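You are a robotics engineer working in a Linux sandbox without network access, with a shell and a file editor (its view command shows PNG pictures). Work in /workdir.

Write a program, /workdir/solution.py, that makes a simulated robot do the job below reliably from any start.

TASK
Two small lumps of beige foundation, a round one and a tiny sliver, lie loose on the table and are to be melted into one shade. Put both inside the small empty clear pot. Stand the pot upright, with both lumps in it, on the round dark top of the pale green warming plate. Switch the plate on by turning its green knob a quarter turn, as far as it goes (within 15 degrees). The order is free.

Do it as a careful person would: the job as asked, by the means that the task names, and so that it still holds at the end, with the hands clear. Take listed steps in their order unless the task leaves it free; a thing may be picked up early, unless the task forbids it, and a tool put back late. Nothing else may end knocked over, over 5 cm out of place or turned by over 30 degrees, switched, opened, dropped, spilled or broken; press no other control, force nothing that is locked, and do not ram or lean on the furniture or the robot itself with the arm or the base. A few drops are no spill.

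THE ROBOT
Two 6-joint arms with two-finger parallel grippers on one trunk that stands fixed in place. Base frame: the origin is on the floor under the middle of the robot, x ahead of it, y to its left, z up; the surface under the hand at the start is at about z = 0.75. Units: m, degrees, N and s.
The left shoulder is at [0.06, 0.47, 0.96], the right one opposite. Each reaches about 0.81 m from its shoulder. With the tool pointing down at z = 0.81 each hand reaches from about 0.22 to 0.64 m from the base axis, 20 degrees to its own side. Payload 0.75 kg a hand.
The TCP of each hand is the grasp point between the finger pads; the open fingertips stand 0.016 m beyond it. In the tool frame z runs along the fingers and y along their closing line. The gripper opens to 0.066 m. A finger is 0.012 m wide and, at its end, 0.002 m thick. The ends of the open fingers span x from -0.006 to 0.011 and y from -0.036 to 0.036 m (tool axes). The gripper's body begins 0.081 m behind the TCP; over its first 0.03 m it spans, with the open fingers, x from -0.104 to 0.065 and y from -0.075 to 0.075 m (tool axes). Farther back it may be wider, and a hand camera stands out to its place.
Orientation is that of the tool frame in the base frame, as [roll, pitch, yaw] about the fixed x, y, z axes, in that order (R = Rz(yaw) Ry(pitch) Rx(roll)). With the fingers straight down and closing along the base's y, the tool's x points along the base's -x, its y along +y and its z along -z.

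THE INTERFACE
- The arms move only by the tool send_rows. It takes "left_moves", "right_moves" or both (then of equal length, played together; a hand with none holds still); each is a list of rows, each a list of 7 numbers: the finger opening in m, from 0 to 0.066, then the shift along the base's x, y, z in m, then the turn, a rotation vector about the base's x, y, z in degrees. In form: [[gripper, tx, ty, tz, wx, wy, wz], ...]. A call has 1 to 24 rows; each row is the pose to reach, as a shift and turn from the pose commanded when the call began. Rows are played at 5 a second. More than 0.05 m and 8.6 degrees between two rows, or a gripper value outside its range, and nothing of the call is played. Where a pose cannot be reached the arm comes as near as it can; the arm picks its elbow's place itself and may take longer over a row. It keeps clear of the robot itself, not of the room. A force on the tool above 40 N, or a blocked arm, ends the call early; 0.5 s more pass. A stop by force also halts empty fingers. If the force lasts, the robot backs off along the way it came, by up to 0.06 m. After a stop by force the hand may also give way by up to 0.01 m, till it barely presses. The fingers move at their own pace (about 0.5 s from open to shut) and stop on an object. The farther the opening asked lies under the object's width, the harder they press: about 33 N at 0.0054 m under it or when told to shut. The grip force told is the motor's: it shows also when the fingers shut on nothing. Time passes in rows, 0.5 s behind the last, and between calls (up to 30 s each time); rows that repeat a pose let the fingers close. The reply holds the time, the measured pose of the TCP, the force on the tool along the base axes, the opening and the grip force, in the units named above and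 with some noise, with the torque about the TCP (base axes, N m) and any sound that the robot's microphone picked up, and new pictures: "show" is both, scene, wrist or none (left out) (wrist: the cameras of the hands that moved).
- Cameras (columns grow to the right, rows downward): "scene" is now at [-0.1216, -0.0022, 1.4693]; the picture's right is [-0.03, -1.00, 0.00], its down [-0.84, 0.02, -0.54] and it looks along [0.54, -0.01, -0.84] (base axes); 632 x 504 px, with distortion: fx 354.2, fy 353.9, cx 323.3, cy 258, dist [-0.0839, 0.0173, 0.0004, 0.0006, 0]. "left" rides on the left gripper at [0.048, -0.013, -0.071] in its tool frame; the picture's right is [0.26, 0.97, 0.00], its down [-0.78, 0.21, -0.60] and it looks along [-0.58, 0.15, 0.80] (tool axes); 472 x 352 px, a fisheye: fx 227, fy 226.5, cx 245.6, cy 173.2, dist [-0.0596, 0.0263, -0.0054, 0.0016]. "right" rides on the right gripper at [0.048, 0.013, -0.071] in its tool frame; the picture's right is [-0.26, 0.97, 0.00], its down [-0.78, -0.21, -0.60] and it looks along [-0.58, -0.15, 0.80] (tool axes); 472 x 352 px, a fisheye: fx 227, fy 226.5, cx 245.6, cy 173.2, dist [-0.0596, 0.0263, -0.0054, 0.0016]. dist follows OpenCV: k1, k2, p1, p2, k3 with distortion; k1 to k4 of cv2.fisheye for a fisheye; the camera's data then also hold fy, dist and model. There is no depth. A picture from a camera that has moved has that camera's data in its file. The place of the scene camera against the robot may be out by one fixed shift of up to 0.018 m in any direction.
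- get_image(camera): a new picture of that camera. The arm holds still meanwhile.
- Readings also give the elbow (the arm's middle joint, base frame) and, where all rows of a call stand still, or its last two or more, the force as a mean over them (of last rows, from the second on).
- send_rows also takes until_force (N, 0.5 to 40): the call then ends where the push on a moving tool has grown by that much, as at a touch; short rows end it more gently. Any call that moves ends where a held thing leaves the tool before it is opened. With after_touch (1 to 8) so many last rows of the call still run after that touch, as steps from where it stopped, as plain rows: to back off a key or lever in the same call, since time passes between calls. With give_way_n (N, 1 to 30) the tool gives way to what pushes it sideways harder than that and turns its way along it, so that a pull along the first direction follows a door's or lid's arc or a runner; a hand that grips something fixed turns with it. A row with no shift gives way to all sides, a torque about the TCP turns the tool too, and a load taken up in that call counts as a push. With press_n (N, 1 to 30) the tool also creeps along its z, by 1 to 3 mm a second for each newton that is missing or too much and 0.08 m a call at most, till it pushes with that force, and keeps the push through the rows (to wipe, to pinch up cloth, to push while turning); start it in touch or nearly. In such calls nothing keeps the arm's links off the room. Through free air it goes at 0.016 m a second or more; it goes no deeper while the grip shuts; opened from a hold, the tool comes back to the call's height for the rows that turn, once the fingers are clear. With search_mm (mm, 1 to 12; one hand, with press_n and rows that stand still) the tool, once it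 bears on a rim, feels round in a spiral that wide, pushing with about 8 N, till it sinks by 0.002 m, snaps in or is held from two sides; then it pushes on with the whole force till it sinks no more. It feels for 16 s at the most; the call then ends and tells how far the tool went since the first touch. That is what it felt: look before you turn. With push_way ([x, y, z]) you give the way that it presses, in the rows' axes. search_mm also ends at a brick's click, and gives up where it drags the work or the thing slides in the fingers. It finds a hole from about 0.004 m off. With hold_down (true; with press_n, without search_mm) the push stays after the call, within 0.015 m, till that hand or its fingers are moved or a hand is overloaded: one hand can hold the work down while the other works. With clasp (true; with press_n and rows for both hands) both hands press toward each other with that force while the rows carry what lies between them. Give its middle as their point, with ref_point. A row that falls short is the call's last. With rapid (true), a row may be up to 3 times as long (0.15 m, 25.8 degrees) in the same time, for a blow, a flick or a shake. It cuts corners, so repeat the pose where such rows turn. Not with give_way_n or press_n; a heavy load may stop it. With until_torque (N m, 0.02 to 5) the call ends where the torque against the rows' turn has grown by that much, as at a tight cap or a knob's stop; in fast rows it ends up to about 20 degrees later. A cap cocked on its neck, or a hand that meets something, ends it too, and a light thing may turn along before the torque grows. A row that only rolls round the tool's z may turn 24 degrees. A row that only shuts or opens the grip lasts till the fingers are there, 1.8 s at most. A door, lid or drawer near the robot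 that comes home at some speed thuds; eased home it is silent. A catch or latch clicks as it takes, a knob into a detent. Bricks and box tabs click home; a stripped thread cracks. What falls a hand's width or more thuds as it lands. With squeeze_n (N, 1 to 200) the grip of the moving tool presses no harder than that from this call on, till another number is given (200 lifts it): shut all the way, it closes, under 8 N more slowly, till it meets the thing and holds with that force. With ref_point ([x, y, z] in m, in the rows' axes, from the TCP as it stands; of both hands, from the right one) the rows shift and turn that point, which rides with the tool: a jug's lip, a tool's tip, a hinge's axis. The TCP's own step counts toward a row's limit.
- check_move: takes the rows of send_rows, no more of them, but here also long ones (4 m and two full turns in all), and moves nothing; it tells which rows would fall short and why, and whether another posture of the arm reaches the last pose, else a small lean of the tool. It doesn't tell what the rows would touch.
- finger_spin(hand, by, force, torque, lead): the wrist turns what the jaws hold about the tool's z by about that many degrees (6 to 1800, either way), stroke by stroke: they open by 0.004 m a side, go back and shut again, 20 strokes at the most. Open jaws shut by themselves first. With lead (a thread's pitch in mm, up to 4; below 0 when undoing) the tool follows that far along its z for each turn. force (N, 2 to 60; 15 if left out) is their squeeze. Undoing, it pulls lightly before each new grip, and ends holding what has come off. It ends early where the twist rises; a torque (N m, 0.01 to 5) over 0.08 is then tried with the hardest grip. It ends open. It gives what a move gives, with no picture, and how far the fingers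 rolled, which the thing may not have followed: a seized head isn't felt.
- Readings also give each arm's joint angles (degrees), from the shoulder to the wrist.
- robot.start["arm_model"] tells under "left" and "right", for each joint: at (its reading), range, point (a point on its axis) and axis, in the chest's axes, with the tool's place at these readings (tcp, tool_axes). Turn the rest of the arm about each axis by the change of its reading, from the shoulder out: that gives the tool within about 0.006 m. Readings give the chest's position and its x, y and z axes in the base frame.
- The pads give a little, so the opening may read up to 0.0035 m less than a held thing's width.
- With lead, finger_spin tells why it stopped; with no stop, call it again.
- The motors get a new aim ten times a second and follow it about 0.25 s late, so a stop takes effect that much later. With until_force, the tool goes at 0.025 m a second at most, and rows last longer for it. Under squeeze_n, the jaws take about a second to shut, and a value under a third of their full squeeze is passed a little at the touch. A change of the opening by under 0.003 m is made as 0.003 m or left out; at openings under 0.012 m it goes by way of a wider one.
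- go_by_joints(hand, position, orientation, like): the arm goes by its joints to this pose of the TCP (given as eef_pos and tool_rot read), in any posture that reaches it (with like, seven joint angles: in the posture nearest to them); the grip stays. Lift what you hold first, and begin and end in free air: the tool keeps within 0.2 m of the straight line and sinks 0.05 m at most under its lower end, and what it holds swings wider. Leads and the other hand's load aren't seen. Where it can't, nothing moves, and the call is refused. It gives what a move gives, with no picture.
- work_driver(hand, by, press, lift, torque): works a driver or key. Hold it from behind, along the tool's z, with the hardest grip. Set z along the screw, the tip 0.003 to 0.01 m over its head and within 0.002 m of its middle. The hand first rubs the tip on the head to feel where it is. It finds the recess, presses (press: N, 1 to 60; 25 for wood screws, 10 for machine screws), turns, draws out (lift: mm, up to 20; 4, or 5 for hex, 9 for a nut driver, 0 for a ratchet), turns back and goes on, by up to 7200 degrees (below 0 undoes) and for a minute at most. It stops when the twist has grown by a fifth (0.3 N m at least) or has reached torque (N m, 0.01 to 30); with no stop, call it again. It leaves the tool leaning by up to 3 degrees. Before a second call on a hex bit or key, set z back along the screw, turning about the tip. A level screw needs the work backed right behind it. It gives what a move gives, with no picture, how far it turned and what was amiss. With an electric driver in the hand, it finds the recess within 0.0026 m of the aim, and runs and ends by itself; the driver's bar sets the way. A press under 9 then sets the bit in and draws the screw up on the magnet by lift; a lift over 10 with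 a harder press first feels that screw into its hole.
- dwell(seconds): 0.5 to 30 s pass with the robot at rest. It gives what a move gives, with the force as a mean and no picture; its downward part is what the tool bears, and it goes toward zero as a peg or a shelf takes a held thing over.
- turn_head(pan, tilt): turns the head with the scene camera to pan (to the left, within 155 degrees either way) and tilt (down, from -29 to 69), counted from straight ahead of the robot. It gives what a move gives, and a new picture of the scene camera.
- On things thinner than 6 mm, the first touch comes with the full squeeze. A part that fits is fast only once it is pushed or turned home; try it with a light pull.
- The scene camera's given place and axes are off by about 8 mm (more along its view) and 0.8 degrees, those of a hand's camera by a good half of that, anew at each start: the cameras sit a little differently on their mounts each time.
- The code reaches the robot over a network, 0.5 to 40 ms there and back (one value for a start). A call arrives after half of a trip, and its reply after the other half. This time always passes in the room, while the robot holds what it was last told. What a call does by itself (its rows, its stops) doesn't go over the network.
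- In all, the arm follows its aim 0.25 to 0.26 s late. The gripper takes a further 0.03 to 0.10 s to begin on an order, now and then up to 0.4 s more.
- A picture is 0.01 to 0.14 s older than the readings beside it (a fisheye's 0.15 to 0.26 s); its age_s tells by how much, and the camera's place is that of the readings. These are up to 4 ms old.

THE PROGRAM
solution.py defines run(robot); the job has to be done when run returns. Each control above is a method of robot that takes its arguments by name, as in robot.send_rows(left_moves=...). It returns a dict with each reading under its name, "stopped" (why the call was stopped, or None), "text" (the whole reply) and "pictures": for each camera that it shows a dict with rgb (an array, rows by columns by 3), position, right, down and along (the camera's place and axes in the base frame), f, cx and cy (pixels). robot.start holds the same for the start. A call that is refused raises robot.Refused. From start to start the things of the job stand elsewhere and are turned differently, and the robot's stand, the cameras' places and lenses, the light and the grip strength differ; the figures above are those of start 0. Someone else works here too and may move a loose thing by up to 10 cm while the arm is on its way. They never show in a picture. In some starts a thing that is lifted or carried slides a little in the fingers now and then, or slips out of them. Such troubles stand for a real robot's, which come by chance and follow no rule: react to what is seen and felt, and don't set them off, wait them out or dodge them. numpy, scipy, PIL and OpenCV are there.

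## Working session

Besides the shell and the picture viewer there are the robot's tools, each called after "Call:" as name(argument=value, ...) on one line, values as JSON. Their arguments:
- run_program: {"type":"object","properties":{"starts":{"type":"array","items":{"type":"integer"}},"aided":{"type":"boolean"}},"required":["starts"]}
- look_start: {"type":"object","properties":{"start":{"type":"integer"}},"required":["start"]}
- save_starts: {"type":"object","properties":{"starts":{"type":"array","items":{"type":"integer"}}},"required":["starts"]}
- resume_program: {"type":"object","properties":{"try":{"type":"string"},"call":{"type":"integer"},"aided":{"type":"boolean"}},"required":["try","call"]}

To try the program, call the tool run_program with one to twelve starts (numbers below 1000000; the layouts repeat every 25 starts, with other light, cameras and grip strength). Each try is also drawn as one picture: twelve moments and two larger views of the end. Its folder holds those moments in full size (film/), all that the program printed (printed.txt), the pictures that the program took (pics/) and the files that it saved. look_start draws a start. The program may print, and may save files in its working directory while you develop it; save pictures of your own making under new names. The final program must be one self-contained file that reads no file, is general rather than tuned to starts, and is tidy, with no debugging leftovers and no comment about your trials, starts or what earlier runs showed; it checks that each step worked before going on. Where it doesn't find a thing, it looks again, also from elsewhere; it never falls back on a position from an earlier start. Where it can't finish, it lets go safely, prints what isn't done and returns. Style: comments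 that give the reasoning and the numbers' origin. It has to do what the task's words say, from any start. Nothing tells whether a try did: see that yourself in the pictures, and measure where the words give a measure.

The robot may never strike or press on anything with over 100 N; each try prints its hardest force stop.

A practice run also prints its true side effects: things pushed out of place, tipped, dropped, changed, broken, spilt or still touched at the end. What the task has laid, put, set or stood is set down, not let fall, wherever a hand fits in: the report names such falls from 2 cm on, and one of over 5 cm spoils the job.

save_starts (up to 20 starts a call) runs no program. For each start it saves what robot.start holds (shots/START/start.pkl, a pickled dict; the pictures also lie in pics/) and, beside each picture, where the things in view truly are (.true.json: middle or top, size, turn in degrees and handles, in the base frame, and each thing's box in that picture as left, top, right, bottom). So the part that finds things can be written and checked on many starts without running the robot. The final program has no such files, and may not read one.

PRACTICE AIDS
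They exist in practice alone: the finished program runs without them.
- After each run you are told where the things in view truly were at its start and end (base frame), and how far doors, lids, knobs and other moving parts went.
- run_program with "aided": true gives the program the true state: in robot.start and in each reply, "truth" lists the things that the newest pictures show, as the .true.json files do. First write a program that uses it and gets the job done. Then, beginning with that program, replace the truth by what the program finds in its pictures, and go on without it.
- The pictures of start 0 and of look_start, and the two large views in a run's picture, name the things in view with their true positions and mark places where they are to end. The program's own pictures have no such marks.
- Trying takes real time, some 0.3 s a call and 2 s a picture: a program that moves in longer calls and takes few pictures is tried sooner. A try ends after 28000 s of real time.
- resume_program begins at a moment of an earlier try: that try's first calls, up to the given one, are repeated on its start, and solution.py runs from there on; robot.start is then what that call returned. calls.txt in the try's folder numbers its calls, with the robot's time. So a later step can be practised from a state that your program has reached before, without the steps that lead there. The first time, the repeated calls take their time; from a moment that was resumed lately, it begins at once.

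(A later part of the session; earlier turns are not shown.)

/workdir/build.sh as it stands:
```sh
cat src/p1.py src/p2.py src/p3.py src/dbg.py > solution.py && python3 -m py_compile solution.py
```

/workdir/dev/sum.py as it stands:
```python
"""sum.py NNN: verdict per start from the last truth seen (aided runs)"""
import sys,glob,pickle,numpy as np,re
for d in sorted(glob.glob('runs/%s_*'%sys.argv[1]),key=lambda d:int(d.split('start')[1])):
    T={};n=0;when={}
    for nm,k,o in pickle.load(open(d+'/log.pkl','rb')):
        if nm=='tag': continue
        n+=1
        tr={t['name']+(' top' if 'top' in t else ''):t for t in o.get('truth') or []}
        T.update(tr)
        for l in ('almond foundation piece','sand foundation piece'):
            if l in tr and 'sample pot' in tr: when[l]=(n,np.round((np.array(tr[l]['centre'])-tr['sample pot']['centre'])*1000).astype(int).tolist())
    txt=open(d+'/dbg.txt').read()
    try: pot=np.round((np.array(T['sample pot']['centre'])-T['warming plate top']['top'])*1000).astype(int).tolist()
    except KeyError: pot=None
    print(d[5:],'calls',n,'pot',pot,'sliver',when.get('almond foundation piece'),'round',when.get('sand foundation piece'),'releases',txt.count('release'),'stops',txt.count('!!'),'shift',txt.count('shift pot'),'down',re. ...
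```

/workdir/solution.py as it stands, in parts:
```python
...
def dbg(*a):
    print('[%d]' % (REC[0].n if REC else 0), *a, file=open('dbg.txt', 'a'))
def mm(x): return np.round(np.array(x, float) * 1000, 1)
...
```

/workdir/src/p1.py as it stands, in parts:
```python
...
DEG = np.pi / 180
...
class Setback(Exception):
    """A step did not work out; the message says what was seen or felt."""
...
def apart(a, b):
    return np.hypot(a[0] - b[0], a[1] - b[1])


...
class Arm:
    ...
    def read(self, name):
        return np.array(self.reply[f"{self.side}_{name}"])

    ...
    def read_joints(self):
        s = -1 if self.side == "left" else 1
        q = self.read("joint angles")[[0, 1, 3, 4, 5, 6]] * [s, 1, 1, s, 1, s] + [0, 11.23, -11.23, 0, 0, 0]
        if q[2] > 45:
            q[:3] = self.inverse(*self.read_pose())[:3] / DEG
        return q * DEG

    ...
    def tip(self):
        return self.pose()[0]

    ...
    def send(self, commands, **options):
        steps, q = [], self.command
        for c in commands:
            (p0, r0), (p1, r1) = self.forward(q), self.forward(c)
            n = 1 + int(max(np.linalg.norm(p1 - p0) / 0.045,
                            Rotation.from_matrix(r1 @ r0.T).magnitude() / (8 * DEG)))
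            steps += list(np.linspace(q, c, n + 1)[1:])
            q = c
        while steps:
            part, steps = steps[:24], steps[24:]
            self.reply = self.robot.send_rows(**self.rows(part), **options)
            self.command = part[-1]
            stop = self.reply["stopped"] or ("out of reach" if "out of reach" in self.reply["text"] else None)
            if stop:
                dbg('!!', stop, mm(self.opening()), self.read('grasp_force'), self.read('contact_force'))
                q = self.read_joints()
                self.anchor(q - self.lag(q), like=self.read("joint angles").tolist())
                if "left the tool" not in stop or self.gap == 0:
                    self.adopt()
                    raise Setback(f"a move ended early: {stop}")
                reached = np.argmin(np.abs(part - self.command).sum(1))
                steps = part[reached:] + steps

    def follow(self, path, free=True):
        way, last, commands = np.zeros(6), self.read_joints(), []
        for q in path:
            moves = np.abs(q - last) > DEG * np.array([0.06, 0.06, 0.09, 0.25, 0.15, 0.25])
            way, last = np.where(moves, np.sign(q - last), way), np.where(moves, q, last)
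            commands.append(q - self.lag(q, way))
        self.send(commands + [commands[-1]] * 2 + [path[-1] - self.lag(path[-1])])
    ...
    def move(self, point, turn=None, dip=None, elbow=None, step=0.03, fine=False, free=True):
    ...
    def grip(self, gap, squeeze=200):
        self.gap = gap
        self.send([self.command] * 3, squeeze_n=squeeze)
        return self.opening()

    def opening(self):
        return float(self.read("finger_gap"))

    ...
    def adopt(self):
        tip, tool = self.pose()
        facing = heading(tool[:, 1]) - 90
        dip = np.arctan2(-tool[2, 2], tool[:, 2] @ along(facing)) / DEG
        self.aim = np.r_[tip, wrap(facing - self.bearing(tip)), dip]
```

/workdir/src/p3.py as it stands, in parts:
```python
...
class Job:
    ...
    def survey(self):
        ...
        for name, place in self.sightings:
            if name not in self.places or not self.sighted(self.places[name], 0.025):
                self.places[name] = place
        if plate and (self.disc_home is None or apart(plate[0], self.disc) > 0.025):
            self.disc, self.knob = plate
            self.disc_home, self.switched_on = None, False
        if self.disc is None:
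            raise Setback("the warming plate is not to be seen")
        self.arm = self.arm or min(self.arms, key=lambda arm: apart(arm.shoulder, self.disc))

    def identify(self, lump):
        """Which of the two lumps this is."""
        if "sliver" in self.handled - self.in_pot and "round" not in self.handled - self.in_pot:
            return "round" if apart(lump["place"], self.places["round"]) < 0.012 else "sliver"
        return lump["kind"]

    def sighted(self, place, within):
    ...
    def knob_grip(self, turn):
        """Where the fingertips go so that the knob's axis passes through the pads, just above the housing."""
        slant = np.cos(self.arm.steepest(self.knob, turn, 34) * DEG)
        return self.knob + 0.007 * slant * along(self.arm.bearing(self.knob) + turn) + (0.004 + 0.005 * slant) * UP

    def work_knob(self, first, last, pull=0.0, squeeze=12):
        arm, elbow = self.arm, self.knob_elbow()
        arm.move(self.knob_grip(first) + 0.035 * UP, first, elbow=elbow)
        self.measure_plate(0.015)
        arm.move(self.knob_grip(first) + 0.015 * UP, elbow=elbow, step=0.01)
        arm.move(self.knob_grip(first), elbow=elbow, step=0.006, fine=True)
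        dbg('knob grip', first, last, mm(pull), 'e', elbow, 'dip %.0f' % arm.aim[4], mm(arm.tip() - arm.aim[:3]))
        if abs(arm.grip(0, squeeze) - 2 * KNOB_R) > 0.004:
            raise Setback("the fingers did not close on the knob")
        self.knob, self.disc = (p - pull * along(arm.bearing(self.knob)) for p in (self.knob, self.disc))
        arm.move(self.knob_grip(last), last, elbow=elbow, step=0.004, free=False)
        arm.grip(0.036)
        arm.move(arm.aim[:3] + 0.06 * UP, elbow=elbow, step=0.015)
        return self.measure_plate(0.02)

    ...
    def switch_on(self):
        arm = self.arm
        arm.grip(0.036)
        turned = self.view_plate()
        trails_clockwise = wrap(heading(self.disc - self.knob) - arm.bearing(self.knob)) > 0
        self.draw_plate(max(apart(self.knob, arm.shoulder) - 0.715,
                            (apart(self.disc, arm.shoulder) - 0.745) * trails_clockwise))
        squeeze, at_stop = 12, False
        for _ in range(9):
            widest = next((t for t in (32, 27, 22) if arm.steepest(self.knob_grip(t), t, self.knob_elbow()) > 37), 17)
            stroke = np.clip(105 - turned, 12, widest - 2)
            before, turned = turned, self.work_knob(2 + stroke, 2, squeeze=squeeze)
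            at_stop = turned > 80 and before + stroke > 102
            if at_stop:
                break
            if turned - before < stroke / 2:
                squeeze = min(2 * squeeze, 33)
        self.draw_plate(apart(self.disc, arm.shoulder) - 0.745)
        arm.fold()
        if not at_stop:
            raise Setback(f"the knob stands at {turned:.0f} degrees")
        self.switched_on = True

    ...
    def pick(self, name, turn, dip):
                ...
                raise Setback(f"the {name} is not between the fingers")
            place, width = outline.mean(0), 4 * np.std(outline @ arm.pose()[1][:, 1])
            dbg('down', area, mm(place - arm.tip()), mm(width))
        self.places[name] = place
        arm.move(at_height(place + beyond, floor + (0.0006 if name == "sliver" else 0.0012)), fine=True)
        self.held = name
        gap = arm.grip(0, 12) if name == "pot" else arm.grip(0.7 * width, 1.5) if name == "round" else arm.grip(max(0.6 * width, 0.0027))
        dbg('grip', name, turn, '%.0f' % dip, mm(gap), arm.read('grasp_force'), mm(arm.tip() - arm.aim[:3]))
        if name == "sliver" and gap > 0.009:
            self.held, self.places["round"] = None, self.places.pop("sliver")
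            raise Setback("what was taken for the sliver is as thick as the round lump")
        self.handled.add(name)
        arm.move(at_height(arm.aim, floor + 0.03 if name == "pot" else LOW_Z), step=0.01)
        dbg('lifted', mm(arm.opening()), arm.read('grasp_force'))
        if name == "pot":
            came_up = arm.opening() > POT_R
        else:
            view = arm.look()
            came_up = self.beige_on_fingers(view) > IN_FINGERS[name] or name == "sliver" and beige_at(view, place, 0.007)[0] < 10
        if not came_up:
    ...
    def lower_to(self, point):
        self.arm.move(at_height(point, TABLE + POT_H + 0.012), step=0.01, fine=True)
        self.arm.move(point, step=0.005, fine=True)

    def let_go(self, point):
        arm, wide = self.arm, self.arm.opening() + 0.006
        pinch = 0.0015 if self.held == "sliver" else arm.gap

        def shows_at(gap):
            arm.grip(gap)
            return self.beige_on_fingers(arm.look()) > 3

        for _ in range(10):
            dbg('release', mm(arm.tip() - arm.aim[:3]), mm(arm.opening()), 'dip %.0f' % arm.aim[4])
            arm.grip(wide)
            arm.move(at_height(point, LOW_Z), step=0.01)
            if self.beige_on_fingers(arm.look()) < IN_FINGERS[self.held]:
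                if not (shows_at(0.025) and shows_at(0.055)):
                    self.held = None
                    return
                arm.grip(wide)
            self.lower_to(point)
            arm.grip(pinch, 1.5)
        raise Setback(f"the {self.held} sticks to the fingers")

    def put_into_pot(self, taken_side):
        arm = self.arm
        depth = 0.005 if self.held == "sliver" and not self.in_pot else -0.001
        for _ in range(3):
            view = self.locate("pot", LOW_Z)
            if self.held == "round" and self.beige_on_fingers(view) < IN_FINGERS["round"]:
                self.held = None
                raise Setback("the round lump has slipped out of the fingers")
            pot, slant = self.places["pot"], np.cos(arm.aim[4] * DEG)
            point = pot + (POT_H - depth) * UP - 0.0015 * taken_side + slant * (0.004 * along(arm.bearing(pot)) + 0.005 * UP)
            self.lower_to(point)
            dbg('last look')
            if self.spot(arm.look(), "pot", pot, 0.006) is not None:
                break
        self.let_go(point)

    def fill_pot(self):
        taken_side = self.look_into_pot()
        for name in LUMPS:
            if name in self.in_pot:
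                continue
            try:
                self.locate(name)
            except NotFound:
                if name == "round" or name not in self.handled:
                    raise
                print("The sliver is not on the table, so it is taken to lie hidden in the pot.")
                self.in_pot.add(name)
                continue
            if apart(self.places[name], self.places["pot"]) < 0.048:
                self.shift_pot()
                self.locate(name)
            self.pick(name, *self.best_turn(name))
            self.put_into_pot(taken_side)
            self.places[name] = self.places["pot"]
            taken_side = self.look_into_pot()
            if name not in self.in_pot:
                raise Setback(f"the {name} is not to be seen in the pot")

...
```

```bash
cd /workdir && cp -r src src_old3 && python3 - <<'EOF'
import re
p='src/p3.py'; s=open(p).read()
def rep(a,b):
    global s
    assert s.count(a)==1,(a,s.count(a))
    s=s.replace(a,b)
rep('''        if "sliver" in self.handled - self.in_pot and "round" not in self.handled - self.in_pot:
            return "round" if apart(lump["place"], self.places["round"]) < 0.012 else "sliver"
        return lump["kind"]
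''','''        flattened = "sliver" in self.handled - self.in_pot and lump["size"][0] < 0.013
        return "sliver" if flattened else lump["kind"]
''')
rep('''        if name == "sliver" and gap > 0.009:
            self.held, self.places["round"] = None, self.places.pop("sliver")
            raise Setback("what was taken for the sliver is as thick as the round lump")
''','')
rep('''        arm.move(self.knob_grip(last), last, elbow=elbow, step=0.004, free=False)
''','''        with contextlib.suppress(Setback):
            arm.move(self.knob_grip(last), last, elbow=elbow, step=0.004, free=False)
''')
rep('''            at_stop = turned > 80 and before + stroke > 102
''','''            stroke += 2 - arm.aim[3]
            at_stop = turned > 80 and before + stroke > 102
''')
rep('''        arm, wide = self.arm, self.arm.opening() + 0.006
        pinch = 0.0015 if self.held == "sliver" else arm.gap
''','''        arm = self.arm
        pinch = 0.0015 if self.held == "sliver" else arm.gap
''')
rep('''            dbg('release', mm(arm.tip() - arm.aim[:3]), mm(arm.opening()), 'dip %.0f' % arm.aim[4])
            arm.grip(wide)
''','''            wide = arm.grip(pinch, 1.5) + 0.006
            dbg('release', mm(arm.tip() - arm.aim[:3]), mm(arm.opening()), 'dip %.0f' % arm.aim[4])
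            arm.grip(wide)
''')
rep('''            self.lower_to(point)
            arm.grip(pinch, 1.5)
''','''            self.lower_to(point)
''')
rep('''        depth = 0.005 if self.held == "sliver" and not self.in_pot else -0.001
''','''        depth = 0.005 if arm.opening() < 0.008 and not self.in_pot else -0.001
''')
rep('''print("The sliver is not on the table, so it is taken to lie hidden in the pot.")''',
    '''print("Not confirmed: the sliver is nowhere on the table, but it does not show in the pot either.")''')
open(p,'w').write(s)

p='src/p1.py'; s=open(p).read()
rep('''        q = self.read_joints()
        if q[2] < 46 * DEG:
            bend = 50 * DEG - q[2]
            raised = q - [0, 0.7 * bend, 0, 0, 0, 0]
            self.follow(np.linspace(q, raised, 13)[1:] - [0, 0, 0.15 * DEG, 0, 0, 0], free=False)
            q = self.read_joints()
            self.follow(np.linspace(q, q + [0, 0, bend, 0, 0, 0], 13)[1:] + [0, 0.15 * DEG, 0, 0, 0, 0], free=False)
            self.adopt()
''','''        q = self.read_joints()
        if q[2] < 46 * DEG:
            self.swing(1, q[1] - 0.7 * (50 * DEG - q[2]), [0, 0, -0.15 * DEG, 0, 0, 0])
            self.swing(2, 50 * DEG, [0, 0.15 * DEG, 0, 0, 0, 0])
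            self.adopt()

    def swing(self, joint, angle, bias):
        for _ in range(3):
            path = np.tile(self.read_joints(), (12, 1))
            path[:, joint] = np.linspace(path[0, joint], angle, 13)[1:]
            with contextlib.suppress(Setback):
                return self.follow(path + bias, free=False)
        raise Setback("the arm is held back")
''')
open(p,'w').write(s)
EOF
sh build.sh; python3 -c "import ast;ast.parse(open('solution.py').read())"
```

```text
(no output)
```

Call:
run_program(starts=[26,27,28,31,33,34,35,36,37,38,39,40], aided=true)

```text
start 26: the program ran to its end; ended at 292 s after 211 calls; force stops 0; side effects: none; picture: runs/030_start26/film.png
truly, at the start (base frame, m): almond foundation piece middle [0.269, 0.1, 0.753]; sample pot middle [0.255, 0.152, 0.758], turned -94.0 degrees; sand foundation piece middle [0.289, 0.02, 0.756]; warming plate top [0.657, 0.249, 0.774], turned -58.0 degrees; warming plate knob middle [0.619, 0.188, 0.779], turned to 0.0 degrees (shut 0.0, open 90.0); green cosmetic spatula middle [0.489, -0.067, 0.756], turned 6.0 degrees; foundation brush middle [0.435, 0.203, 0.757], turned 88.0 degrees; metal tamper middle [0.525, 0.12, 0.775], turned -90.0 degrees; small lip brush middle [0.465, 0.191, 0.754], turned 93.0 degrees; warming plate middle [0.646, 0.242, 0.762], turned -58.0 degrees; brush cup middle [0.75, 0.38, 0.795], turned -90.0 degrees; palette lid middle [0.64, -0.1, 0.762], turned to -0.0 degrees (shut 0.0, open 175.0); black makeup palette middle [0.64, -0.1, 0.756], turned -89.0 degrees; sand cream pan middle [0.662, -0.073, 0.756], turned -90.0 degrees; white work board middle [0.57, -0.245, 0.751], turned -88.0 degrees; sand foundation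 stick middle [0.613, -0.227, 0.784], turned 90.0 degrees
truly, at the end (base frame, m): almond foundation piece middle [0.656, 0.236, 0.781]; sample pot middle [0.652, 0.244, 0.783], turned -65.0 degrees; sand foundation piece middle [0.649, 0.245, 0.783]; warming plate top [0.655, 0.243, 0.774], turned -59.0 degrees; warming plate knob middle [0.616, 0.183, 0.779], turned to 90.0 degrees (shut 0.0, open 90.0); foundation brush middle [0.435, 0.203, 0.757], turned 88.0 degrees; small lip brush middle [0.465, 0.191, 0.754], turned 93.0 degrees; cocoa foundation stick middle [0.63, -0.456, 0.784], turned 90.0 degrees; chestnut foundation stick middle [0.627, -0.415, 0.784], turned 90.0 degrees; amber foundation stick middle [0.623, -0.379, 0.784], turned 90.0 degrees
truly, parts that move: warming plate knob turns from 0 (shut) to 90 (open) degrees: 0 at the start, 0 to 90 on the way, 90 at the end; palette lid turns from 0 (shut) to 175 (open) degrees: -0 at the start, -0 to -0 on the way, -0 at the end; sand stick twist base turns from 0 (shut) to 900 (open) degrees: -0 at the start, -0 to -0 on the way, -0 at the end; sand foundation slides from 0 (shut) to 15 (open) mm: -0 at the start, -0 to -0 on the way, -0 at the end; top organiser drawer slides from 0 (shut) to 90 (open) mm: 0 at the start, 0 to 0 on the way, 0 at the end; middle organiser drawer slides from 0 (shut) to 90 (open) mm: 0 at the start, 0 to 0 on the way, 0 at the end; bottom organiser drawer slides from 0 (shut) to 90 (open) mm: 0 at the start, 0 to 0 on the way, 0 at the end

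start 27: the program ran to its end; ended at 340 s after 226 calls; force stops 0; side effects: none; picture: runs/030_start27/film.png
truly, at the start (base frame, m): almond foundation piece middle [0.269, 0.05, 0.753]; sample pot middle [0.318, 0.127, 0.758], turned 134.0 degrees; sand foundation piece middle [0.288, -0.03, 0.756]; warming plate top [0.769, 0.179, 0.774], turned -170.0 degrees; warming plate knob middle [0.726, 0.236, 0.779], turned to 0.0 degrees (shut 0.0, open 90.0); green cosmetic spatula middle [0.489, -0.117, 0.756], turned 6.0 degrees; foundation brush middle [0.435, 0.153, 0.757], turned 88.0 degrees; metal tamper middle [0.525, 0.07, 0.775], turned -90.0 degrees; small lip brush middle [0.466, 0.14, 0.754], turned 93.0 degrees; palette lid middle [0.64, -0.15, 0.762], turned to -0.0 degrees (shut 0.0, open 175.0); black makeup palette middle [0.64, -0.15, 0.756], turned -89.0 degrees; brush cup middle [0.75, 0.33, 0.795], turned -90.0 degrees; sand cream pan middle [0.662, -0.123, 0.756], turned -90.0 degrees; white work board middle [0.57, -0.295, 0.751], turned -88.0 degrees; sand foundation stick middle [0.613, -0.278, 0.784], turned 90.0 degrees
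truly, at the end (base frame, m): sample pot middle [0.752, 0.189, 0.783], turned 164.0 degrees; sand foundation piece middle [0.753, 0.192, 0.784]; warming plate top [0.754, 0.187, 0.774], turned -174.0 degrees; warming plate knob middle [0.716, 0.247, 0.779], turned to 90.0 degrees (shut 0.0, open 90.0); amber foundation stick middle [0.622, -0.429, 0.784], turned 90.0 degrees; chestnut foundation stick middle [0.626, -0.465, 0.784], turned 90.0 degrees; toffee foundation stick middle [0.617, -0.394, 0.784], turned 90.0 degrees; cocoa foundation stick middle [0.63, -0.506, 0.784], turned 90.0 degrees; honey foundation stick middle [0.62, -0.36, 0.784], turned 90.0 degrees
truly, parts that move: warming plate knob turns from 0 (shut) to 90 (open) degrees: 0 at the start, 0 to 90 on the way, 90 at the end; palette lid turns from 0 (shut) to 175 (open) degrees: -0 at the start, -0 to -0 on the way, -0 at the end; sand foundation slides from 0 (shut) to 15 (open) mm: -0 at the start, -0 to -0 on the way, -0 at the end; top organiser drawer slides from 0 (shut) to 90 (open) mm: 0 at the start, 0 to 0 on the way, 0 at the end; middle organiser drawer slides from 0 (shut) to 90 (open) mm: 0 at the start, 0 to 0 on the way, 0 at the end; bottom organiser drawer slides from 0 (shut) to 90 (open) mm: 0 at the start, 0 to 0 on the way, 0 at the end

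start 28: the program ran to its end; ended at 390 s after 274 calls; force stops 0; side effects: none; picture: runs/030_start28/film.png
truly, at the start (base frame, m): almond foundation piece middle [0.319, 0.1, 0.753]; sample pot middle [0.263, 0.076, 0.758], turned -145.0 degrees; sand foundation piece middle [0.339, 0.02, 0.756]; warming plate top [0.819, 0.229, 0.774], turned -179.0 degrees; warming plate knob middle [0.785, 0.292, 0.779], turned to 0.0 degrees (shut 0.0, open 90.0); foundation brush middle [0.485, 0.203, 0.757], turned 88.0 degrees; small lip brush middle [0.515, 0.191, 0.754], turned 93.0 degrees; green cosmetic spatula middle [0.539, -0.067, 0.756], turned 6.0 degrees; metal tamper middle [0.575, 0.12, 0.775], turned -90.0 degrees
truly, at the end (base frame, m): sample pot middle [0.764, 0.251, 0.783], turned -100.0 degrees; sand foundation piece middle [0.76, 0.253, 0.785]; warming plate top [0.78, 0.245, 0.774], turned -172.0 degrees; warming plate knob middle [0.74, 0.304, 0.779], turned to 90.0 degrees (shut 0.0, open 90.0); foundation brush middle [0.485, 0.203, 0.757], turned 88.0 degrees
truly, parts that move: warming plate knob turns from 0 (shut) to 90 (open) degrees: 0 at the start, 0 to 90 on the way, 90 at the end; palette lid turns from 0 (shut) to 175 (open) degrees: -0 at the start, -0 to -0 on the way, -0 at the end; sand foundation slides from 0 (shut) to 15 (open) mm: -0 at the start, -0 to -0 on the way, -0 at the end; sand stick twist base turns from 0 (shut) to 900 (open) degrees: -0 at the start, -0 to -0 on the way, -0 at the end; top organiser drawer slides from 0 (shut) to 90 (open) mm: 0 at the start, 0 to 0 on the way, 0 at the end; middle organiser drawer slides from 0 (shut) to 90 (open) mm: 0 at the start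, 0 to 0 on the way, 0 at the end; bottom organiser drawer slides from 0 (shut) to 90 (open) mm: 0 at the start, 0 to 0 on the way, 0 at the end

start 31: the program ran to its end; ended at 320 s after 223 calls; force stops 0; side effects: none; picture: runs/030_start31/film.png
truly, at the start (base frame, m): almond foundation piece middle [0.269, 0.1, 0.753]; sample pot middle [0.362, -0.021, 0.758], turned 158.0 degrees; sand foundation piece middle [0.289, 0.02, 0.756]; warming plate top [0.67, 0.16, 0.774], turned -58.0 degrees; warming plate knob middle [0.633, 0.099, 0.779], turned to 0.0 degrees (shut 0.0, open 90.0); green cosmetic spatula middle [0.489, -0.067, 0.756], turned 6.0 degrees; foundation brush middle [0.435, 0.203, 0.757], turned 88.0 degrees; small lip brush middle [0.466, 0.19, 0.754], turned 93.0 degrees; metal tamper middle [0.525, 0.12, 0.775], turned -90.0 degrees; white work board middle [0.57, -0.245, 0.751], turned -88.0 degrees; sand foundation stick middle [0.613, -0.228, 0.784], turned 90.0 degrees; palette lid middle [0.64, -0.1, 0.762], turned to -0.0 degrees (shut 0.0, open 175.0); black makeup palette middle [0.64, -0.1, 0.756], turned -89.0 degrees; almond foundation stick middle [0.616, -0.27, 0.784], turned 90.0 degrees; sand cream pan middle [0.662, -0.073, 0.756], turned -90.0 degrees; warming plate middle [0.659, 0.153, 0.762], turned -58.0 degrees
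truly, at the end (base frame, m): sample pot middle [0.672, 0.152, 0.783], turned -169.0 degrees; sand foundation piece middle [0.674, 0.154, 0.784]; warming plate top [0.674, 0.151, 0.774], turned -65.0 degrees; warming plate knob middle [0.63, 0.095, 0.779], turned to 90.0 degrees (shut 0.0, open 90.0); foundation brush middle [0.435, 0.203, 0.757], turned 88.0 degrees; small lip brush middle [0.466, 0.19, 0.754], turned 93.0 degrees; cocoa foundation stick middle [0.63, -0.456, 0.784], turned 90.0 degrees; chestnut foundation stick middle [0.626, -0.415, 0.784], turned 90.0 degrees; amber foundation stick middle [0.623, -0.379, 0.784], turned 90.0 degrees; toffee foundation stick middle [0.617, -0.344, 0.784], turned 90.0 degrees
truly, parts that move: warming plate knob turns from 0 (shut) to 90 (open) degrees: 0 at the start, 0 to 90 on the way, 90 at the end; palette lid turns from 0 (shut) to 175 (open) degrees: -0 at the start, -0 to -0 on the way, -0 at the end; amber foundation slides from 0 (shut) to 15 (open) mm: -0 at the start, -0 to -0 on the way, -0 at the end; toffee foundation slides from 0 (shut) to 15 (open) mm: -0 at the start, -0 to -0 on the way, -0 at the end; sand foundation slides from 0 (shut) to 15 (open) mm: -0 at the start, -0 to -0 on the way, -0 at the end; top organiser drawer slides from 0 (shut) to 90 (open) mm: 0 at the start, 0 to 0 on the way, 0 at the end; middle organiser drawer slides from 0 (shut) to 90 (open) mm: 0 at the start, 0 to 0 on the way, 0 at the end; bottom organiser drawer slides from 0 (shut) to 90 (open) mm: 0 at the start, 0 to 0 on the way, 0 at the end

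start 33: the program ran to its end; ended at 366 s after 256 calls; force stops 0; side effects: none; picture: runs/030_start33/film.png
truly, at the start (base frame, m): sample pot middle [0.277, -0.033, 0.758], turned 175.0 degrees; sand foundation piece middle [0.338, -0.03, 0.756]; warming plate top [0.659, 0.195, 0.774], turned -61.0 degrees; warming plate knob middle [0.618, 0.137, 0.779], turned to 0.0 degrees (shut 0.0, open 90.0); green cosmetic spatula middle [0.539, -0.117, 0.756], turned 6.0 degrees; foundation brush middle [0.485, 0.153, 0.757], turned 88.0 degrees; small lip brush middle [0.516, 0.14, 0.754], turned 93.0 degrees; metal tamper middle [0.575, 0.07, 0.775], turned -90.0 degrees; warming plate middle [0.647, 0.189, 0.762], turned -61.0 degrees
truly, at the end (base frame, m): almond foundation piece middle [0.665, 0.187, 0.783]; sample pot middle [0.657, 0.19, 0.783], turned -144.0 degrees; sand foundation piece middle [0.653, 0.188, 0.783]; warming plate top [0.66, 0.187, 0.774], turned -65.0 degrees; warming plate knob middle [0.616, 0.131, 0.779], turned to 90.0 degrees (shut 0.0, open 90.0)
truly, parts that move: warming plate knob turns from 0 (shut) to 90 (open) degrees: 0 at the start, 0 to 90 on the way, 90 at the end; palette lid turns from 0 (shut) to 175 (open) degrees: -0 at the start, -0 to -0 on the way, -0 at the end; top organiser drawer slides from 0 (shut) to 90 (open) mm: 0 at the start, 0 to 0 on the way, 0 at the end; middle organiser drawer slides from 0 (shut) to 90 (open) mm: 0 at the start, 0 to 0 on the way, 0 at the end; bottom organiser drawer slides from 0 (shut) to 90 (open) mm: 0 at the start, 0 to 0 on the way, 0 at the end

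start 34: the program ran to its end; ended at 295 s after 199 calls; force stops 0; side effects: none; picture: runs/030_start34/film.png
truly, at the start (base frame, m): almond foundation piece middle [0.269, 0.1, 0.753]; sample pot middle [0.431, 0.026, 0.758], turned 107.0 degrees; sand foundation piece middle [0.289, 0.02, 0.756]; warming plate top [0.769, 0.229, 0.774], turned -173.0 degrees; warming plate knob middle [0.729, 0.289, 0.779], turned to 0.0 degrees (shut 0.0, open 90.0); foundation brush middle [0.435, 0.203, 0.757], turned 88.0 degrees; green cosmetic spatula middle [0.489, -0.067, 0.756], turned 6.0 degrees; small lip brush middle [0.465, 0.191, 0.754], turned 93.0 degrees; metal tamper middle [0.525, 0.12, 0.775], turned -90.0 degrees; palette lid middle [0.64, -0.1, 0.762], turned to -0.0 degrees (shut 0.0, open 175.0); white work board middle [0.57, -0.245, 0.751], turned -88.0 degrees; sand foundation stick middle [0.613, -0.227, 0.784], turned 90.0 degrees; black makeup palette middle [0.64, -0.1, 0.756], turned -89.0 degrees; sand cream pan middle [0.662, -0.073, 0.756], turned -90.0 degrees; almond foundation stick middle [0.616, -0.27, 0.784], turned 90.0 degrees; cocoa cream pan middle [0.691, -0.071, 0.756], turned -90.0 degrees
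truly, at the end (base frame, m): sample pot middle [0.762, 0.237, 0.783], turned 138.0 degrees; sand foundation piece middle [0.76, 0.235, 0.783]; warming plate top [0.765, 0.233, 0.774], turned -176.0 degrees; warming plate knob middle [0.73, 0.295, 0.779], turned to 90.0 degrees (shut 0.0, open 90.0); foundation brush middle [0.435, 0.203, 0.757], turned 88.0 degrees; small lip brush middle [0.465, 0.191, 0.754], turned 93.0 degrees; cocoa foundation stick middle [0.63, -0.456, 0.784], turned 90.0 degrees; chestnut foundation stick middle [0.627, -0.415, 0.784], turned 90.0 degrees; amber foundation stick middle [0.623, -0.379, 0.784], turned 90.0 degrees
truly, parts that move: warming plate knob turns from 0 (shut) to 90 (open) degrees: 0 at the start, 0 to 90 on the way, 90 at the end; palette lid turns from 0 (shut) to 175 (open) degrees: -0 at the start, -0 to -0 on the way, -0 at the end; sand stick twist base turns from 0 (shut) to 900 (open) degrees: -0 at the start, -0 to -0 on the way, -0 at the end; top organiser drawer slides from 0 (shut) to 90 (open) mm: 0 at the start, 0 to 0 on the way, 0 at the end; middle organiser drawer slides from 0 (shut) to 90 (open) mm: 0 at the start, 0 to 0 on the way, 0 at the end; bottom organiser drawer slides from 0 (shut) to 90 (open) mm: 0 at the start, 0 to 0 on the way, 0 at the end

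start 35: the program ran to its end; ended at 304 s after 209 calls; force stops 0; side effects: none; picture: runs/030_start35/film.png
truly, at the start (base frame, m): almond foundation piece middle [0.269, 0.05, 0.753]; sample pot middle [0.451, -0.031, 0.758], turned 126.0 degrees; sand foundation piece middle [0.288, -0.03, 0.756]; warming plate top [0.769, 0.179, 0.774], turned -160.0 degrees; warming plate knob middle [0.717, 0.228, 0.779], turned to 0.0 degrees (shut 0.0, open 90.0); foundation brush middle [0.435, 0.153, 0.757], turned 88.0 degrees; green cosmetic spatula middle [0.489, -0.117, 0.756], turned 6.0 degrees; small lip brush middle [0.466, 0.14, 0.754], turned 93.0 degrees; metal tamper middle [0.525, 0.07, 0.775], turned -90.0 degrees; palette lid middle [0.64, -0.15, 0.762], turned to -0.0 degrees (shut 0.0, open 175.0); black makeup palette middle [0.64, -0.15, 0.756], turned -89.0 degrees; white work board middle [0.57, -0.295, 0.751], turned -88.0 degrees; sand foundation stick middle [0.613, -0.278, 0.784], turned 90.0 degrees; sand cream pan middle [0.662, -0.123, 0.756], turned -90.0 degrees; almond foundation stick middle [0.616, -0.32, 0.784], turned 90.0 degrees; cocoa cream pan middle [0.691, -0.121, 0.756], turned -90.0 degrees
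truly, at the end (base frame, m): almond foundation piece middle [0.752, 0.181, 0.785]; sample pot middle [0.748, 0.19, 0.783], turned 155.0 degrees; sand foundation piece middle [0.751, 0.19, 0.783]; warming plate top [0.748, 0.188, 0.774], turned -159.0 degrees; warming plate knob middle [0.695, 0.237, 0.779], turned to 90.0 degrees (shut 0.0, open 90.0); amber foundation stick middle [0.622, -0.429, 0.784], turned 90.0 degrees; toffee foundation stick middle [0.617, -0.394, 0.784], turned 90.0 degrees; chestnut foundation stick middle [0.626, -0.465, 0.784], turned 90.0 degrees; cocoa foundation stick middle [0.63, -0.506, 0.784], turned 90.0 degrees; honey foundation stick middle [0.62, -0.36, 0.784], turned 90.0 degrees
truly, parts that move: warming plate knob turns from 0 (shut) to 90 (open) degrees: 0 at the start, 0 to 90 on the way, 90 at the end; palette lid turns from 0 (shut) to 175 (open) degrees: -0 at the start, -0 to -0 on the way, -0 at the end; sand foundation slides from 0 (shut) to 15 (open) mm: -0 at the start, -0 to -0 on the way, -0 at the end; top organiser drawer slides from 0 (shut) to 90 (open) mm: 0 at the start, 0 to 0 on the way, 0 at the end; middle organiser drawer slides from 0 (shut) to 90 (open) mm: 0 at the start, 0 to 0 on the way, 0 at the end; bottom organiser drawer slides from 0 (shut) to 90 (open) mm: 0 at the start, 0 to 0 on the way, 0 at the end; honey foundation slides from 0 (shut) to 15 (open) mm: -0 at the start, -0 to -0 on the way, -0 at the end

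start 36: the program ran to its end; ended at 284 s after 201 calls; force stops 0; side effects: none; picture: runs/030_start36/film.png
truly, at the start (base frame, m): almond foundation piece middle [0.269, 0.1, 0.753]; sample pot middle [0.305, 0.172, 0.758], turned -100.0 degrees; sand foundation piece middle [0.289, 0.02, 0.756]; warming plate top [0.681, 0.209, 0.774], turned -123.0 degrees; warming plate knob middle [0.61, 0.216, 0.779], turned to 0.0 degrees (shut 0.0, open 90.0); green cosmetic spatula middle [0.489, -0.067, 0.756], turned 6.0 degrees; foundation brush middle [0.435, 0.203, 0.757], turned 88.0 degrees; small lip brush middle [0.466, 0.19, 0.754], turned 93.0 degrees; metal tamper middle [0.525, 0.12, 0.775], turned -90.0 degrees; palette lid middle [0.64, -0.1, 0.762], turned to -0.0 degrees (shut 0.0, open 175.0); black makeup palette middle [0.64, -0.1, 0.756], turned -89.0 degrees; warming plate middle [0.67, 0.216, 0.762], turned -123.0 degrees; white work board middle [0.57, -0.245, 0.751], turned -88.0 degrees; sand cream pan middle [0.662, -0.073, 0.756], turned -90.0 degrees; sand foundation stick middle [0.613, -0.228, 0.784], turned 90.0 degrees
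truly, at the end (base frame, m): sample pot middle [0.682, 0.212, 0.783], turned -69.0 degrees; sand foundation piece middle [0.682, 0.208, 0.784]; warming plate top [0.684, 0.209, 0.774], turned -128.0 degrees; warming plate knob middle [0.614, 0.223, 0.779], turned to 90.0 degrees (shut 0.0, open 90.0); foundation brush middle [0.435, 0.203, 0.757], turned 88.0 degrees; toffee foundation middle [0.617, -0.344, 0.797], slid to -0.0 (shut 0.0, open 0.015); small lip brush middle [0.466, 0.19, 0.754], turned 93.0 degrees; chestnut foundation stick middle [0.626, -0.415, 0.784], turned 90.0 degrees; cocoa foundation stick middle [0.63, -0.456, 0.784], turned 90.0 degrees; amber foundation stick middle [0.623, -0.379, 0.784], turned 90.0 degrees; toffee foundation stick middle [0.617, -0.344, 0.784], turned 90.0 degrees
truly, parts that move: warming plate knob turns from 0 (shut) to 90 (open) degrees: 0 at the start, 0 to 90 on the way, 90 at the end; palette lid turns from 0 (shut) to 175 (open) degrees: -0 at the start, -0 to -0 on the way, -0 at the end; toffee foundation slides from 0 (shut) to 15 (open) mm: -0 at the start, -0 to -0 on the way, -0 at the end; honey foundation slides from 0 (shut) to 15 (open) mm: -0 at the start, -0 to -0 on the way, -0 at the end; sand stick twist base turns from 0 (shut) to 900 (open) degrees: -0 at the start, -0 to -0 on the way, -0 at the end; sand foundation slides from 0 (shut) to 15 (open) mm: -0 at the start, -0 to -0 on the way, -0 at the end; top organiser drawer slides from 0 (shut) to 90 (open) mm: 0 at the start, 0 to 0 on the way, 0 at the end; middle organiser drawer slides from 0 (shut) to 90 (open) mm: 0 at the start, 0 to 0 on the way, 0 at the end

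start 37: the program ran to its end; ended at 283 s after 206 calls; force stops 0; side effects: none; picture: runs/030_start37/film.png
truly, at the start (base frame, m): almond foundation piece middle [0.269, 0.1, 0.753]; sample pot middle [0.426, 0.019, 0.758], turned 76.0 degrees; sand foundation piece middle [0.289, 0.02, 0.756]; warming plate top [0.649, 0.225, 0.774], turned -103.0 degrees; warming plate knob middle [0.579, 0.208, 0.779], turned to 0.0 degrees (shut 0.0, open 90.0); foundation brush middle [0.435, 0.203, 0.757], turned 88.0 degrees; small lip brush middle [0.465, 0.191, 0.754], turned 93.0 degrees; green cosmetic spatula middle [0.489, -0.067, 0.756], turned 6.0 degrees; metal tamper middle [0.525, 0.12, 0.775], turned -90.0 degrees; warming plate middle [0.636, 0.228, 0.762], turned -103.0 degrees
truly, at the end (base frame, m): almond foundation piece middle [0.648, 0.218, 0.784]; sample pot middle [0.646, 0.225, 0.783], turned 99.0 degrees; sand foundation piece middle [0.644, 0.228, 0.787]; warming plate top [0.648, 0.223, 0.774], turned -107.0 degrees; warming plate knob middle [0.577, 0.211, 0.779], turned to 90.0 degrees (shut 0.0, open 90.0); foundation brush middle [0.435, 0.203, 0.757], turned 88.0 degrees; small lip brush middle [0.465, 0.191, 0.754], turned 93.0 degrees; cocoa foundation stick middle [0.63, -0.456, 0.784], turned 90.0 degrees; chestnut foundation stick middle [0.627, -0.415, 0.784], turned 90.0 degrees; amber foundation stick middle [0.623, -0.379, 0.784], turned 90.0 degrees
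truly, parts that move: warming plate knob turns from 0 (shut) to 90 (open) degrees: 0 at the start, 0 to 90 on the way, 90 at the end; chestnut foundation slides from 0 (shut) to 15 (open) mm: -0 at the start, -0 to -0 on the way, -0 at the end; palette lid turns from 0 (shut) to 175 (open) degrees: -0 at the start, -0 to -0 on the way, -0 at the end; sand foundation slides from 0 (shut) to 15 (open) mm: -0 at the start, -0 to -0 on the way, -0 at the end; top organiser drawer slides from 0 (shut) to 90 (open) mm: 0 at the start, 0 to 0 on the way, 0 at the end; middle organiser drawer slides from 0 (shut) to 90 (open) mm: 0 at the start, 0 to 0 on the way, 0 at the end; bottom organiser drawer slides from 0 (shut) to 90 (open) mm: 0 at the start, 0 to 0 on the way, 0 at the end

start 38: the program ran to its end; ended at 303 s after 228 calls; force stops 0; side effects: none; picture: runs/030_start38/film.png
truly, at the start (base frame, m): almond foundation piece middle [0.269, 0.15, 0.753]; sample pot middle [0.383, 0.228, 0.758], turned 61.0 degrees; sand foundation piece middle [0.289, 0.07, 0.756]; warming plate top [0.604, 0.334, 0.774], turned -69.0 degrees; warming plate knob middle [0.556, 0.281, 0.779], turned to 0.0 degrees (shut 0.0, open 90.0); green cosmetic spatula middle [0.489, -0.017, 0.756], turned 6.0 degrees; metal tamper middle [0.525, 0.17, 0.775], turned -90.0 degrees; foundation brush middle [0.435, 0.253, 0.757], turned 88.0 degrees; small lip brush middle [0.465, 0.241, 0.754], turned 93.0 degrees; warming plate middle [0.591, 0.329, 0.762], turned -69.0 degrees; white work board middle [0.57, -0.195, 0.751], turned -88.0 degrees; palette lid middle [0.64, -0.05, 0.762], turned to -0.0 degrees (shut 0.0, open 175.0); black makeup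 palette middle [0.64, -0.05, 0.756], turned -89.0 degrees; sand foundation stick middle [0.613, -0.177, 0.784], turned 90.0 degrees; sand cream pan middle [0.662, -0.023, 0.756], turned -90.0 degrees; almond foundation stick middle [0.616, -0.22, 0.784], turned 90.0 degrees
truly, at the end (base frame, m): sample pot middle [0.599, 0.338, 0.783], turned 83.0 degrees; sand foundation piece middle [0.599, 0.333, 0.783]; warming plate top [0.604, 0.334, 0.774], turned -69.0 degrees; warming plate knob middle [0.556, 0.281, 0.779], turned to 90.0 degrees (shut 0.0, open 90.0); foundation brush middle [0.435, 0.253, 0.757], turned 88.0 degrees; small lip brush middle [0.465, 0.241, 0.754], turned 93.0 degrees; cocoa foundation stick middle [0.63, -0.406, 0.784], turned 90.0 degrees; black hand towel middle [0.582, -0.618, 0.757], its own corners [[0.452, -0.454, 0.755], [0.453, -0.761, 0.755], [0.461, -0.757, 0.76], [0.463, -0.452, 0.76]], 53% lying open
truly, parts that move: warming plate knob turns from 0 (shut) to 90 (open) degrees: 0 at the start, 0 to 90 on the way, 90 at the end; palette lid turns from 0 (shut) to 175 (open) degrees: -0 at the start, -0 to -0 on the way, -0 at the end; chestnut foundation slides from 0 (shut) to 15 (open) mm: -0 at the start, -0 to -0 on the way, -0 at the end; sand foundation slides from 0 (shut) to 15 (open) mm: -0 at the start, -0 to -0 on the way, -0 at the end; top organiser drawer slides from 0 (shut) to 90 (open) mm: 0 at the start, 0 to 0 on the way, 0 at the end; middle organiser drawer slides from 0 (shut) to 90 (open) mm: 0 at the start, 0 to 0 on the way, 0 at the end; bottom organiser drawer slides from 0 (shut) to 90 (open) mm: 0 at the start, 0 to 0 on the way, 0 at the end

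start 39: the program ran to its end; ended at 351 s after 254 calls; force stops 0; side effects: none; picture: runs/030_start39/film.png
truly, at the start (base frame, m): almond foundation piece middle [0.319, 0.15, 0.753]; sample pot middle [0.285, 0.199, 0.758], turned 172.0 degrees; sand foundation piece middle [0.339, 0.07, 0.756]; warming plate top [0.706, 0.251, 0.774], turned -103.0 degrees; warming plate knob middle [0.637, 0.234, 0.779], turned to 0.0 degrees (shut 0.0, open 90.0); green cosmetic spatula middle [0.539, -0.017, 0.756], turned 6.0 degrees; foundation brush middle [0.485, 0.253, 0.757], turned 88.0 degrees; small lip brush middle [0.516, 0.24, 0.754], turned 93.0 degrees; metal tamper middle [0.575, 0.17, 0.775], turned -90.0 degrees; warming plate middle [0.693, 0.254, 0.762], turned -103.0 degrees; white work board middle [0.62, -0.195, 0.751], turned -88.0 degrees
truly, at the end (base frame, m): sample pot middle [0.709, 0.241, 0.783], turned -157.0 degrees; sand foundation piece middle [0.708, 0.245, 0.784]; warming plate top [0.709, 0.246, 0.774], turned -105.0 degrees; warming plate knob middle [0.639, 0.232, 0.779], turned to 90.0 degrees (shut 0.0, open 90.0); foundation brush middle [0.485, 0.253, 0.757], turned 88.0 degrees; small lip brush middle [0.516, 0.24, 0.754], turned 93.0 degrees
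truly, parts that move: warming plate knob turns from 0 (shut) to 90 (open) degrees: 0 at the start, 0 to 90 on the way, 90 at the end; palette lid turns from 0 (shut) to 175 (open) degrees: -0 at the start, -0 to -0 on the way, -0 at the end; sand foundation slides from 0 (shut) to 15 (open) mm: -0 at the start, -0 to -0 on the way, -0 at the end; sand stick twist base turns from 0 (shut) to 900 (open) degrees: -0 at the start, -0 to -0 on the way, -0 at the end; top organiser drawer slides from 0 (shut) to 90 (open) mm: 0 at the start, 0 to 0 on the way, 0 at the end; middle organiser drawer slides from 0 (shut) to 90 (open) mm: 0 at the start, 0 to 0 on the way, 0 at the end; bottom organiser drawer slides from 0 (shut) to 90 (open) mm: 0 at the start, 0 to 0 on the way, 0 at the end

start 40: the program ran to its end; ended at 425 s after 290 calls; force stops 0; side effects: none; picture: runs/030_start40/film.png
truly, at the start (base frame, m): almond foundation piece middle [0.269, 0.1, 0.753]; sample pot middle [0.377, 0.152, 0.758], turned 158.0 degrees; sand foundation piece middle [0.289, 0.02, 0.756]; warming plate top [0.769, 0.229, 0.774], turned -160.0 degrees; warming plate knob middle [0.717, 0.278, 0.779], turned to 0.0 degrees (shut 0.0, open 90.0); green cosmetic spatula middle [0.489, -0.067, 0.756], turned 6.0 degrees; metal tamper middle [0.525, 0.12, 0.775], turned -90.0 degrees; foundation brush middle [0.435, 0.203, 0.757], turned 88.0 degrees; small lip brush middle [0.466, 0.19, 0.754], turned 93.0 degrees; palette lid middle [0.64, -0.1, 0.762], turned to -0.0 degrees (shut 0.0, open 175.0); black makeup palette middle [0.64, -0.1, 0.756], turned -89.0 degrees; white work board middle [0.57, -0.245, 0.751], turned -88.0 degrees; sand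 cream pan middle [0.662, -0.073, 0.756], turned -90.0 degrees; sand foundation stick middle [0.613, -0.228, 0.784], turned 90.0 degrees
truly, at the end (base frame, m): almond foundation piece middle [0.773, 0.244, 0.775]; sample pot middle [0.756, 0.228, 0.783], turned 176.0 degrees; sand foundation piece middle [0.756, 0.225, 0.784]; warming plate top [0.76, 0.23, 0.774], turned -158.0 degrees; warming plate knob middle [0.706, 0.277, 0.779], turned to 89.9 degrees (shut 0.0, open 90.0); foundation brush middle [0.435, 0.203, 0.757], turned 88.0 degrees; cocoa foundation stick middle [0.63, -0.456, 0.784], turned 90.0 degrees; chestnut foundation stick middle [0.626, -0.415, 0.784], turned 90.0 degrees; small lip brush middle [0.466, 0.19, 0.754], turned 93.0 degrees; amber foundation stick middle [0.623, -0.379, 0.784], turned 90.0 degrees; toffee foundation stick middle [0.617, -0.344, 0.784], turned 90.0 degrees
truly, parts that move: warming plate knob turns from 0 (shut) to 90 (open) degrees: 0 at the start, 0 to 90 on the way, 89.9 at the end; palette lid turns from 0 (shut) to 175 (open) degrees: -0 at the start, -0 to -0 on the way, -0 at the end; sand foundation slides from 0 (shut) to 15 (open) mm: -0 at the start, -0 to -0 on the way, -0 at the end; sand stick twist base turns from 0 (shut) to 900 (open) degrees: -0 at the start, -0 to -0 on the way, -0 at the end; top organiser drawer slides from 0 (shut) to 90 (open) mm: 0 at the start, 0 to 0 on the way, 0 at the end; middle organiser drawer slides from 0 (shut) to 90 (open) mm: 0 at the start, 0 to 0 on the way, 0 at the end; bottom organiser drawer slides from 0 (shut) to 90 (open) mm: 0 at the start, 0 to 0 on the way, 0 at the end
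```

```bash
cd /workdir && python3 dev/sum.py 030 | cut -c1-260; grep -v 'knob\|turned' runs/030_start40/dbg.txt | cut -c1-200; cat runs/030_start40/printed.txt
```

```text
030_start26 calls 212 pot [-3, 1, 9] sliver (212, [4, -8, -2]) round (212, [-3, 1, 0]) releases 2 stops 0 shift 0 down ['-1.5'] []
030_start27 calls 227 pot [-2, 2, 9] sliver (227, [-2, -2, -5]) round (227, [1, 3, 1]) releases 3 stops 0 shift 0 down ['0.2'] []
030_start28 calls 275 pot [-16, 6, 9] sliver (234, [5, -2, -4]) round (275, [-4, 2, 2]) releases 2 stops 0 shift 1 down ['1.1', '3.1'] []
030_start31 calls 224 pot [-2, 1, 9] sliver (224, [0, -3, -4]) round (224, [2, 2, 1]) releases 2 stops 0 shift 0 down ['2.6'] []
030_start33 calls 257 pot [-3, 3, 9] sliver (257, [8, -3, 0]) round (257, [-4, -2, 0]) releases 2 stops 0 shift 1 down ['1.8', '1.5'] []
030_start34 calls 200 pot [-3, 4, 9] sliver (200, [8, -2, -2]) round (200, [-2, -2, 0]) releases 2 stops 0 shift 0 down ['4.4'] []
030_start35 calls 210 pot [0, 2, 9] sliver (210, [4, -9, 2]) round (210, [3, 0, 0]) releases 3 stops 0 shift 0 down ['-0.8'] []
030_start36 calls 202 pot [-2, 3, 9] sliver (202, [1, 3, -5]) round (202, [0, -4, 1]) releases 2 stops 0 shift 0 down ['-0.1'] []
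030_start37 calls 207 pot [-2, 2, 9] sliver (207, [2, -7, 1]) round (207, [-2, 3, 4]) releases 2 stops 1 shift 0 down ['1.9'] []
030_start38 calls 229 pot [-5, 4, 9] sliver (229, [0, 6, -5]) round (229, [0, -5, 0]) releases 2 stops 0 shift 1 down ['1.1', '-2.4'] []
030_start39 calls 255 pot [0, -5, 9] sliver (236, [0, -5, -3]) round (255, [-1, 4, 1]) releases 4 stops 1 shift 1 down ['1.6', '1.3'] []
030_start40 calls 291 pot [-4, -2, 9] sliver (291, [17, 16, -8]) round (291, [0, -3, 1]) releases 7 stops 0 shift 1 down ['0.7', '-1.0'] []
[3] survey 0 [('sliver', [266.0, 88.0]), ('round', [284.0, 8.0]), ('pot', [370.0, 140.0])] [[760.0, 214.0], [706.0, 262.0]]
[5] round [296.4  34.8 756. ] [14.2 15.6] 1.00 0
[7] round [296.3  34.1 756. ] [14.4 15.5] 1.00 0
[10] cam [-1.43 -5.21  2.51] [-0.14  0.72  0.24 -0.79]
[25] offsets [ -0.6    0.17  -0.6   -1.77  -0.12  -0.31  -1.7  -15.44] [-0.66 -0.16  0.02 -0.12  0.13 -0.18 -0.15  0.1  -0.07  0.32 -0.47  0.37  0.1   0.11]
[25] true [ 5.6 -1.3  0. ]
[25] shift [10.6 11.1  0. ]
[27] survey 0 [('sliver', [276.0, 99.0]), ('round', [295.0, 19.0]), ('pot', [380.0, 150.0])] [[770.0, 226.0], [716.0, 274.0]]
[85] pot ['0.80'] 0.29 [381.5 151.1 753.9]
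[85] in pot 0.0 0.0 true [-108.  -52.   -5.] [ -88. -132.   -2.]
[87] sliver [275.6 100.1 753. ] [3.3 9.4] 1.00 176
[92] sliver [275.1  99.4 753. ] [ 4. 10.] 1.00 178
[101] touch [756.  753.6 753.3 752.2 752.2 752.2]
[103] down 42.25 [-1.1 -1.3  3. ] 5.1
[105] grip sliver 60 90 2.1 0.3 [ 0.6 -0.  -0.7]
[106] lifted 2.1 0.5
[107] in fingers sliver 8.75 gap 2.1 true z 798.0
[109] pot ['0.85'] 0.30 [381.2 151.3 751.9]
[116] last look
[117] pot ['0.44'] 0.15 [381.1 151.7 751. ]
[118] release [-0.1  1.  -0.3] 0.0 dip 90
[121] in fingers sliver 49.0 gap 6.3 true z 797.0
[126] release [ 0.3 -0.3 -0.3] 1.0 dip 90
[129] in fingers sliver 47.0 gap 6.6 true z 797.0
[133] release [ 0.3 -0.2  0.2] 0.0 dip 90
[136] in fingers sliver 21.25 gap 5.9 true z 796.0
[142] release [ 0.4  0.  -0.4] 1.8 dip 90
[145] in fingers sliver 56.0 gap 7.7 true z 767.0
[148] release [ 0.3  0.  -0.3] 2.1 dip 90
[151] in fingers sliver 34.0 gap 8.0 true z 767.0
[156] release [ 0.7 -0.6 -0.6] 0.7 dip 90
[159] in fingers sliver 0.0 gap 7.3 true z 765.0
[161] in fingers sliver 0.0 gap 25.5 true z 765.0
[164] pot ['0.86'] 0.28 [381.4 150.7 751.8]
[166] in pot 50.5 [ 6.9 -1.7  7. ] true [6. 2. 7.] [ -88. -131.   -2.]
[169] round [294.6  19.6 756. ] [14.4 15.8] 1.00 178
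[174] round [294.   20.6 756. ] [15.1 17. ] 1.00 178
[182] touch [756.  755.4 751.5 751.1 750.6 750.2 750.2]
[184] down 222.25 [ 0.7 -2.1  6.1] 16.8
[188] grip round 0 90 14.7 0.7 [ 0.5 -0.2 -0.8]
[189] lifted 14.7 1.0
[190] in fingers round 116.5 gap 14.7 true z 801.0
[192] pot ['0.89'] 0.30 [381.3 150.5 751.9]
[192] in fingers round 115.5 gap 14.7 true z 802.0
[198] last look
[199] pot ['0.37'] 0.15 [381.1 151.1 751.3]
[200] release [ 0.5 -0.4  0.6] 14.7 dip 90
[203] in fingers round 25.0 gap 20.6 true z 759.0
[205] in fingers round 19.5 gap 24.8 true z 759.0
[207] in fingers round 0.0 gap 54.6 true z 759.0
[210] pot ['0.69'] 0.23 [382.7 150.4 751.8]
[210] in pot 237.0 [-0.  -4.2  7. ] true [12. 12.  0.] [-1. -4.  1.]
[212] shift pot [360. 150. 750.]
[216] pot ['0.83'] 0.27 [382.  149.5 751.7]
[224] touch [754.9 753.3 751.4 750.7 750.7 750.7 750.7]
[227] grip pot 40 90 29.7 11.4 [ 0.8 -0.7 -0. ]
[228] lifted 29.7 11.2
[241] touch [762.3 761.5 759.4 758.9 756.9 756.1 753.5 751.8 751.2 751.2 750.7 750.7]
[242] set down 0.7 [-4.4  3.6  0.5] 29.7 [-46.39  46.67  86.28   0.    50.7  -39.1 ]
[246] pot ['0.55'] 0.22 [354.8 154.5 750.1]
[250] pot ['0.55'] 0.29 [357.4 151.2 748.3]
[259] touch [759.8 758.  755.8 754.9 754.9 754.8 754.8]
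[262] grip pot 0 38 29.7 11.0 [-1.5 -1.  -0.6]
[263] lifted 29.7 11.6
[267] disc [-0.9 -1.1 -1.7] 0.56
[277] touch [793.9 792.9 789.  788.1 786.4 782.9 782.9 782.9 782.7 782.7]
[278] set down -1.0 [-2.8  0.4 -1.2] 29.7 [-19.    78.33  31.67   0.7   21.1   -0.2 ]
[289] check 165.5 [2.9 3.6 9. ] true [-4. -2.  9.]
```

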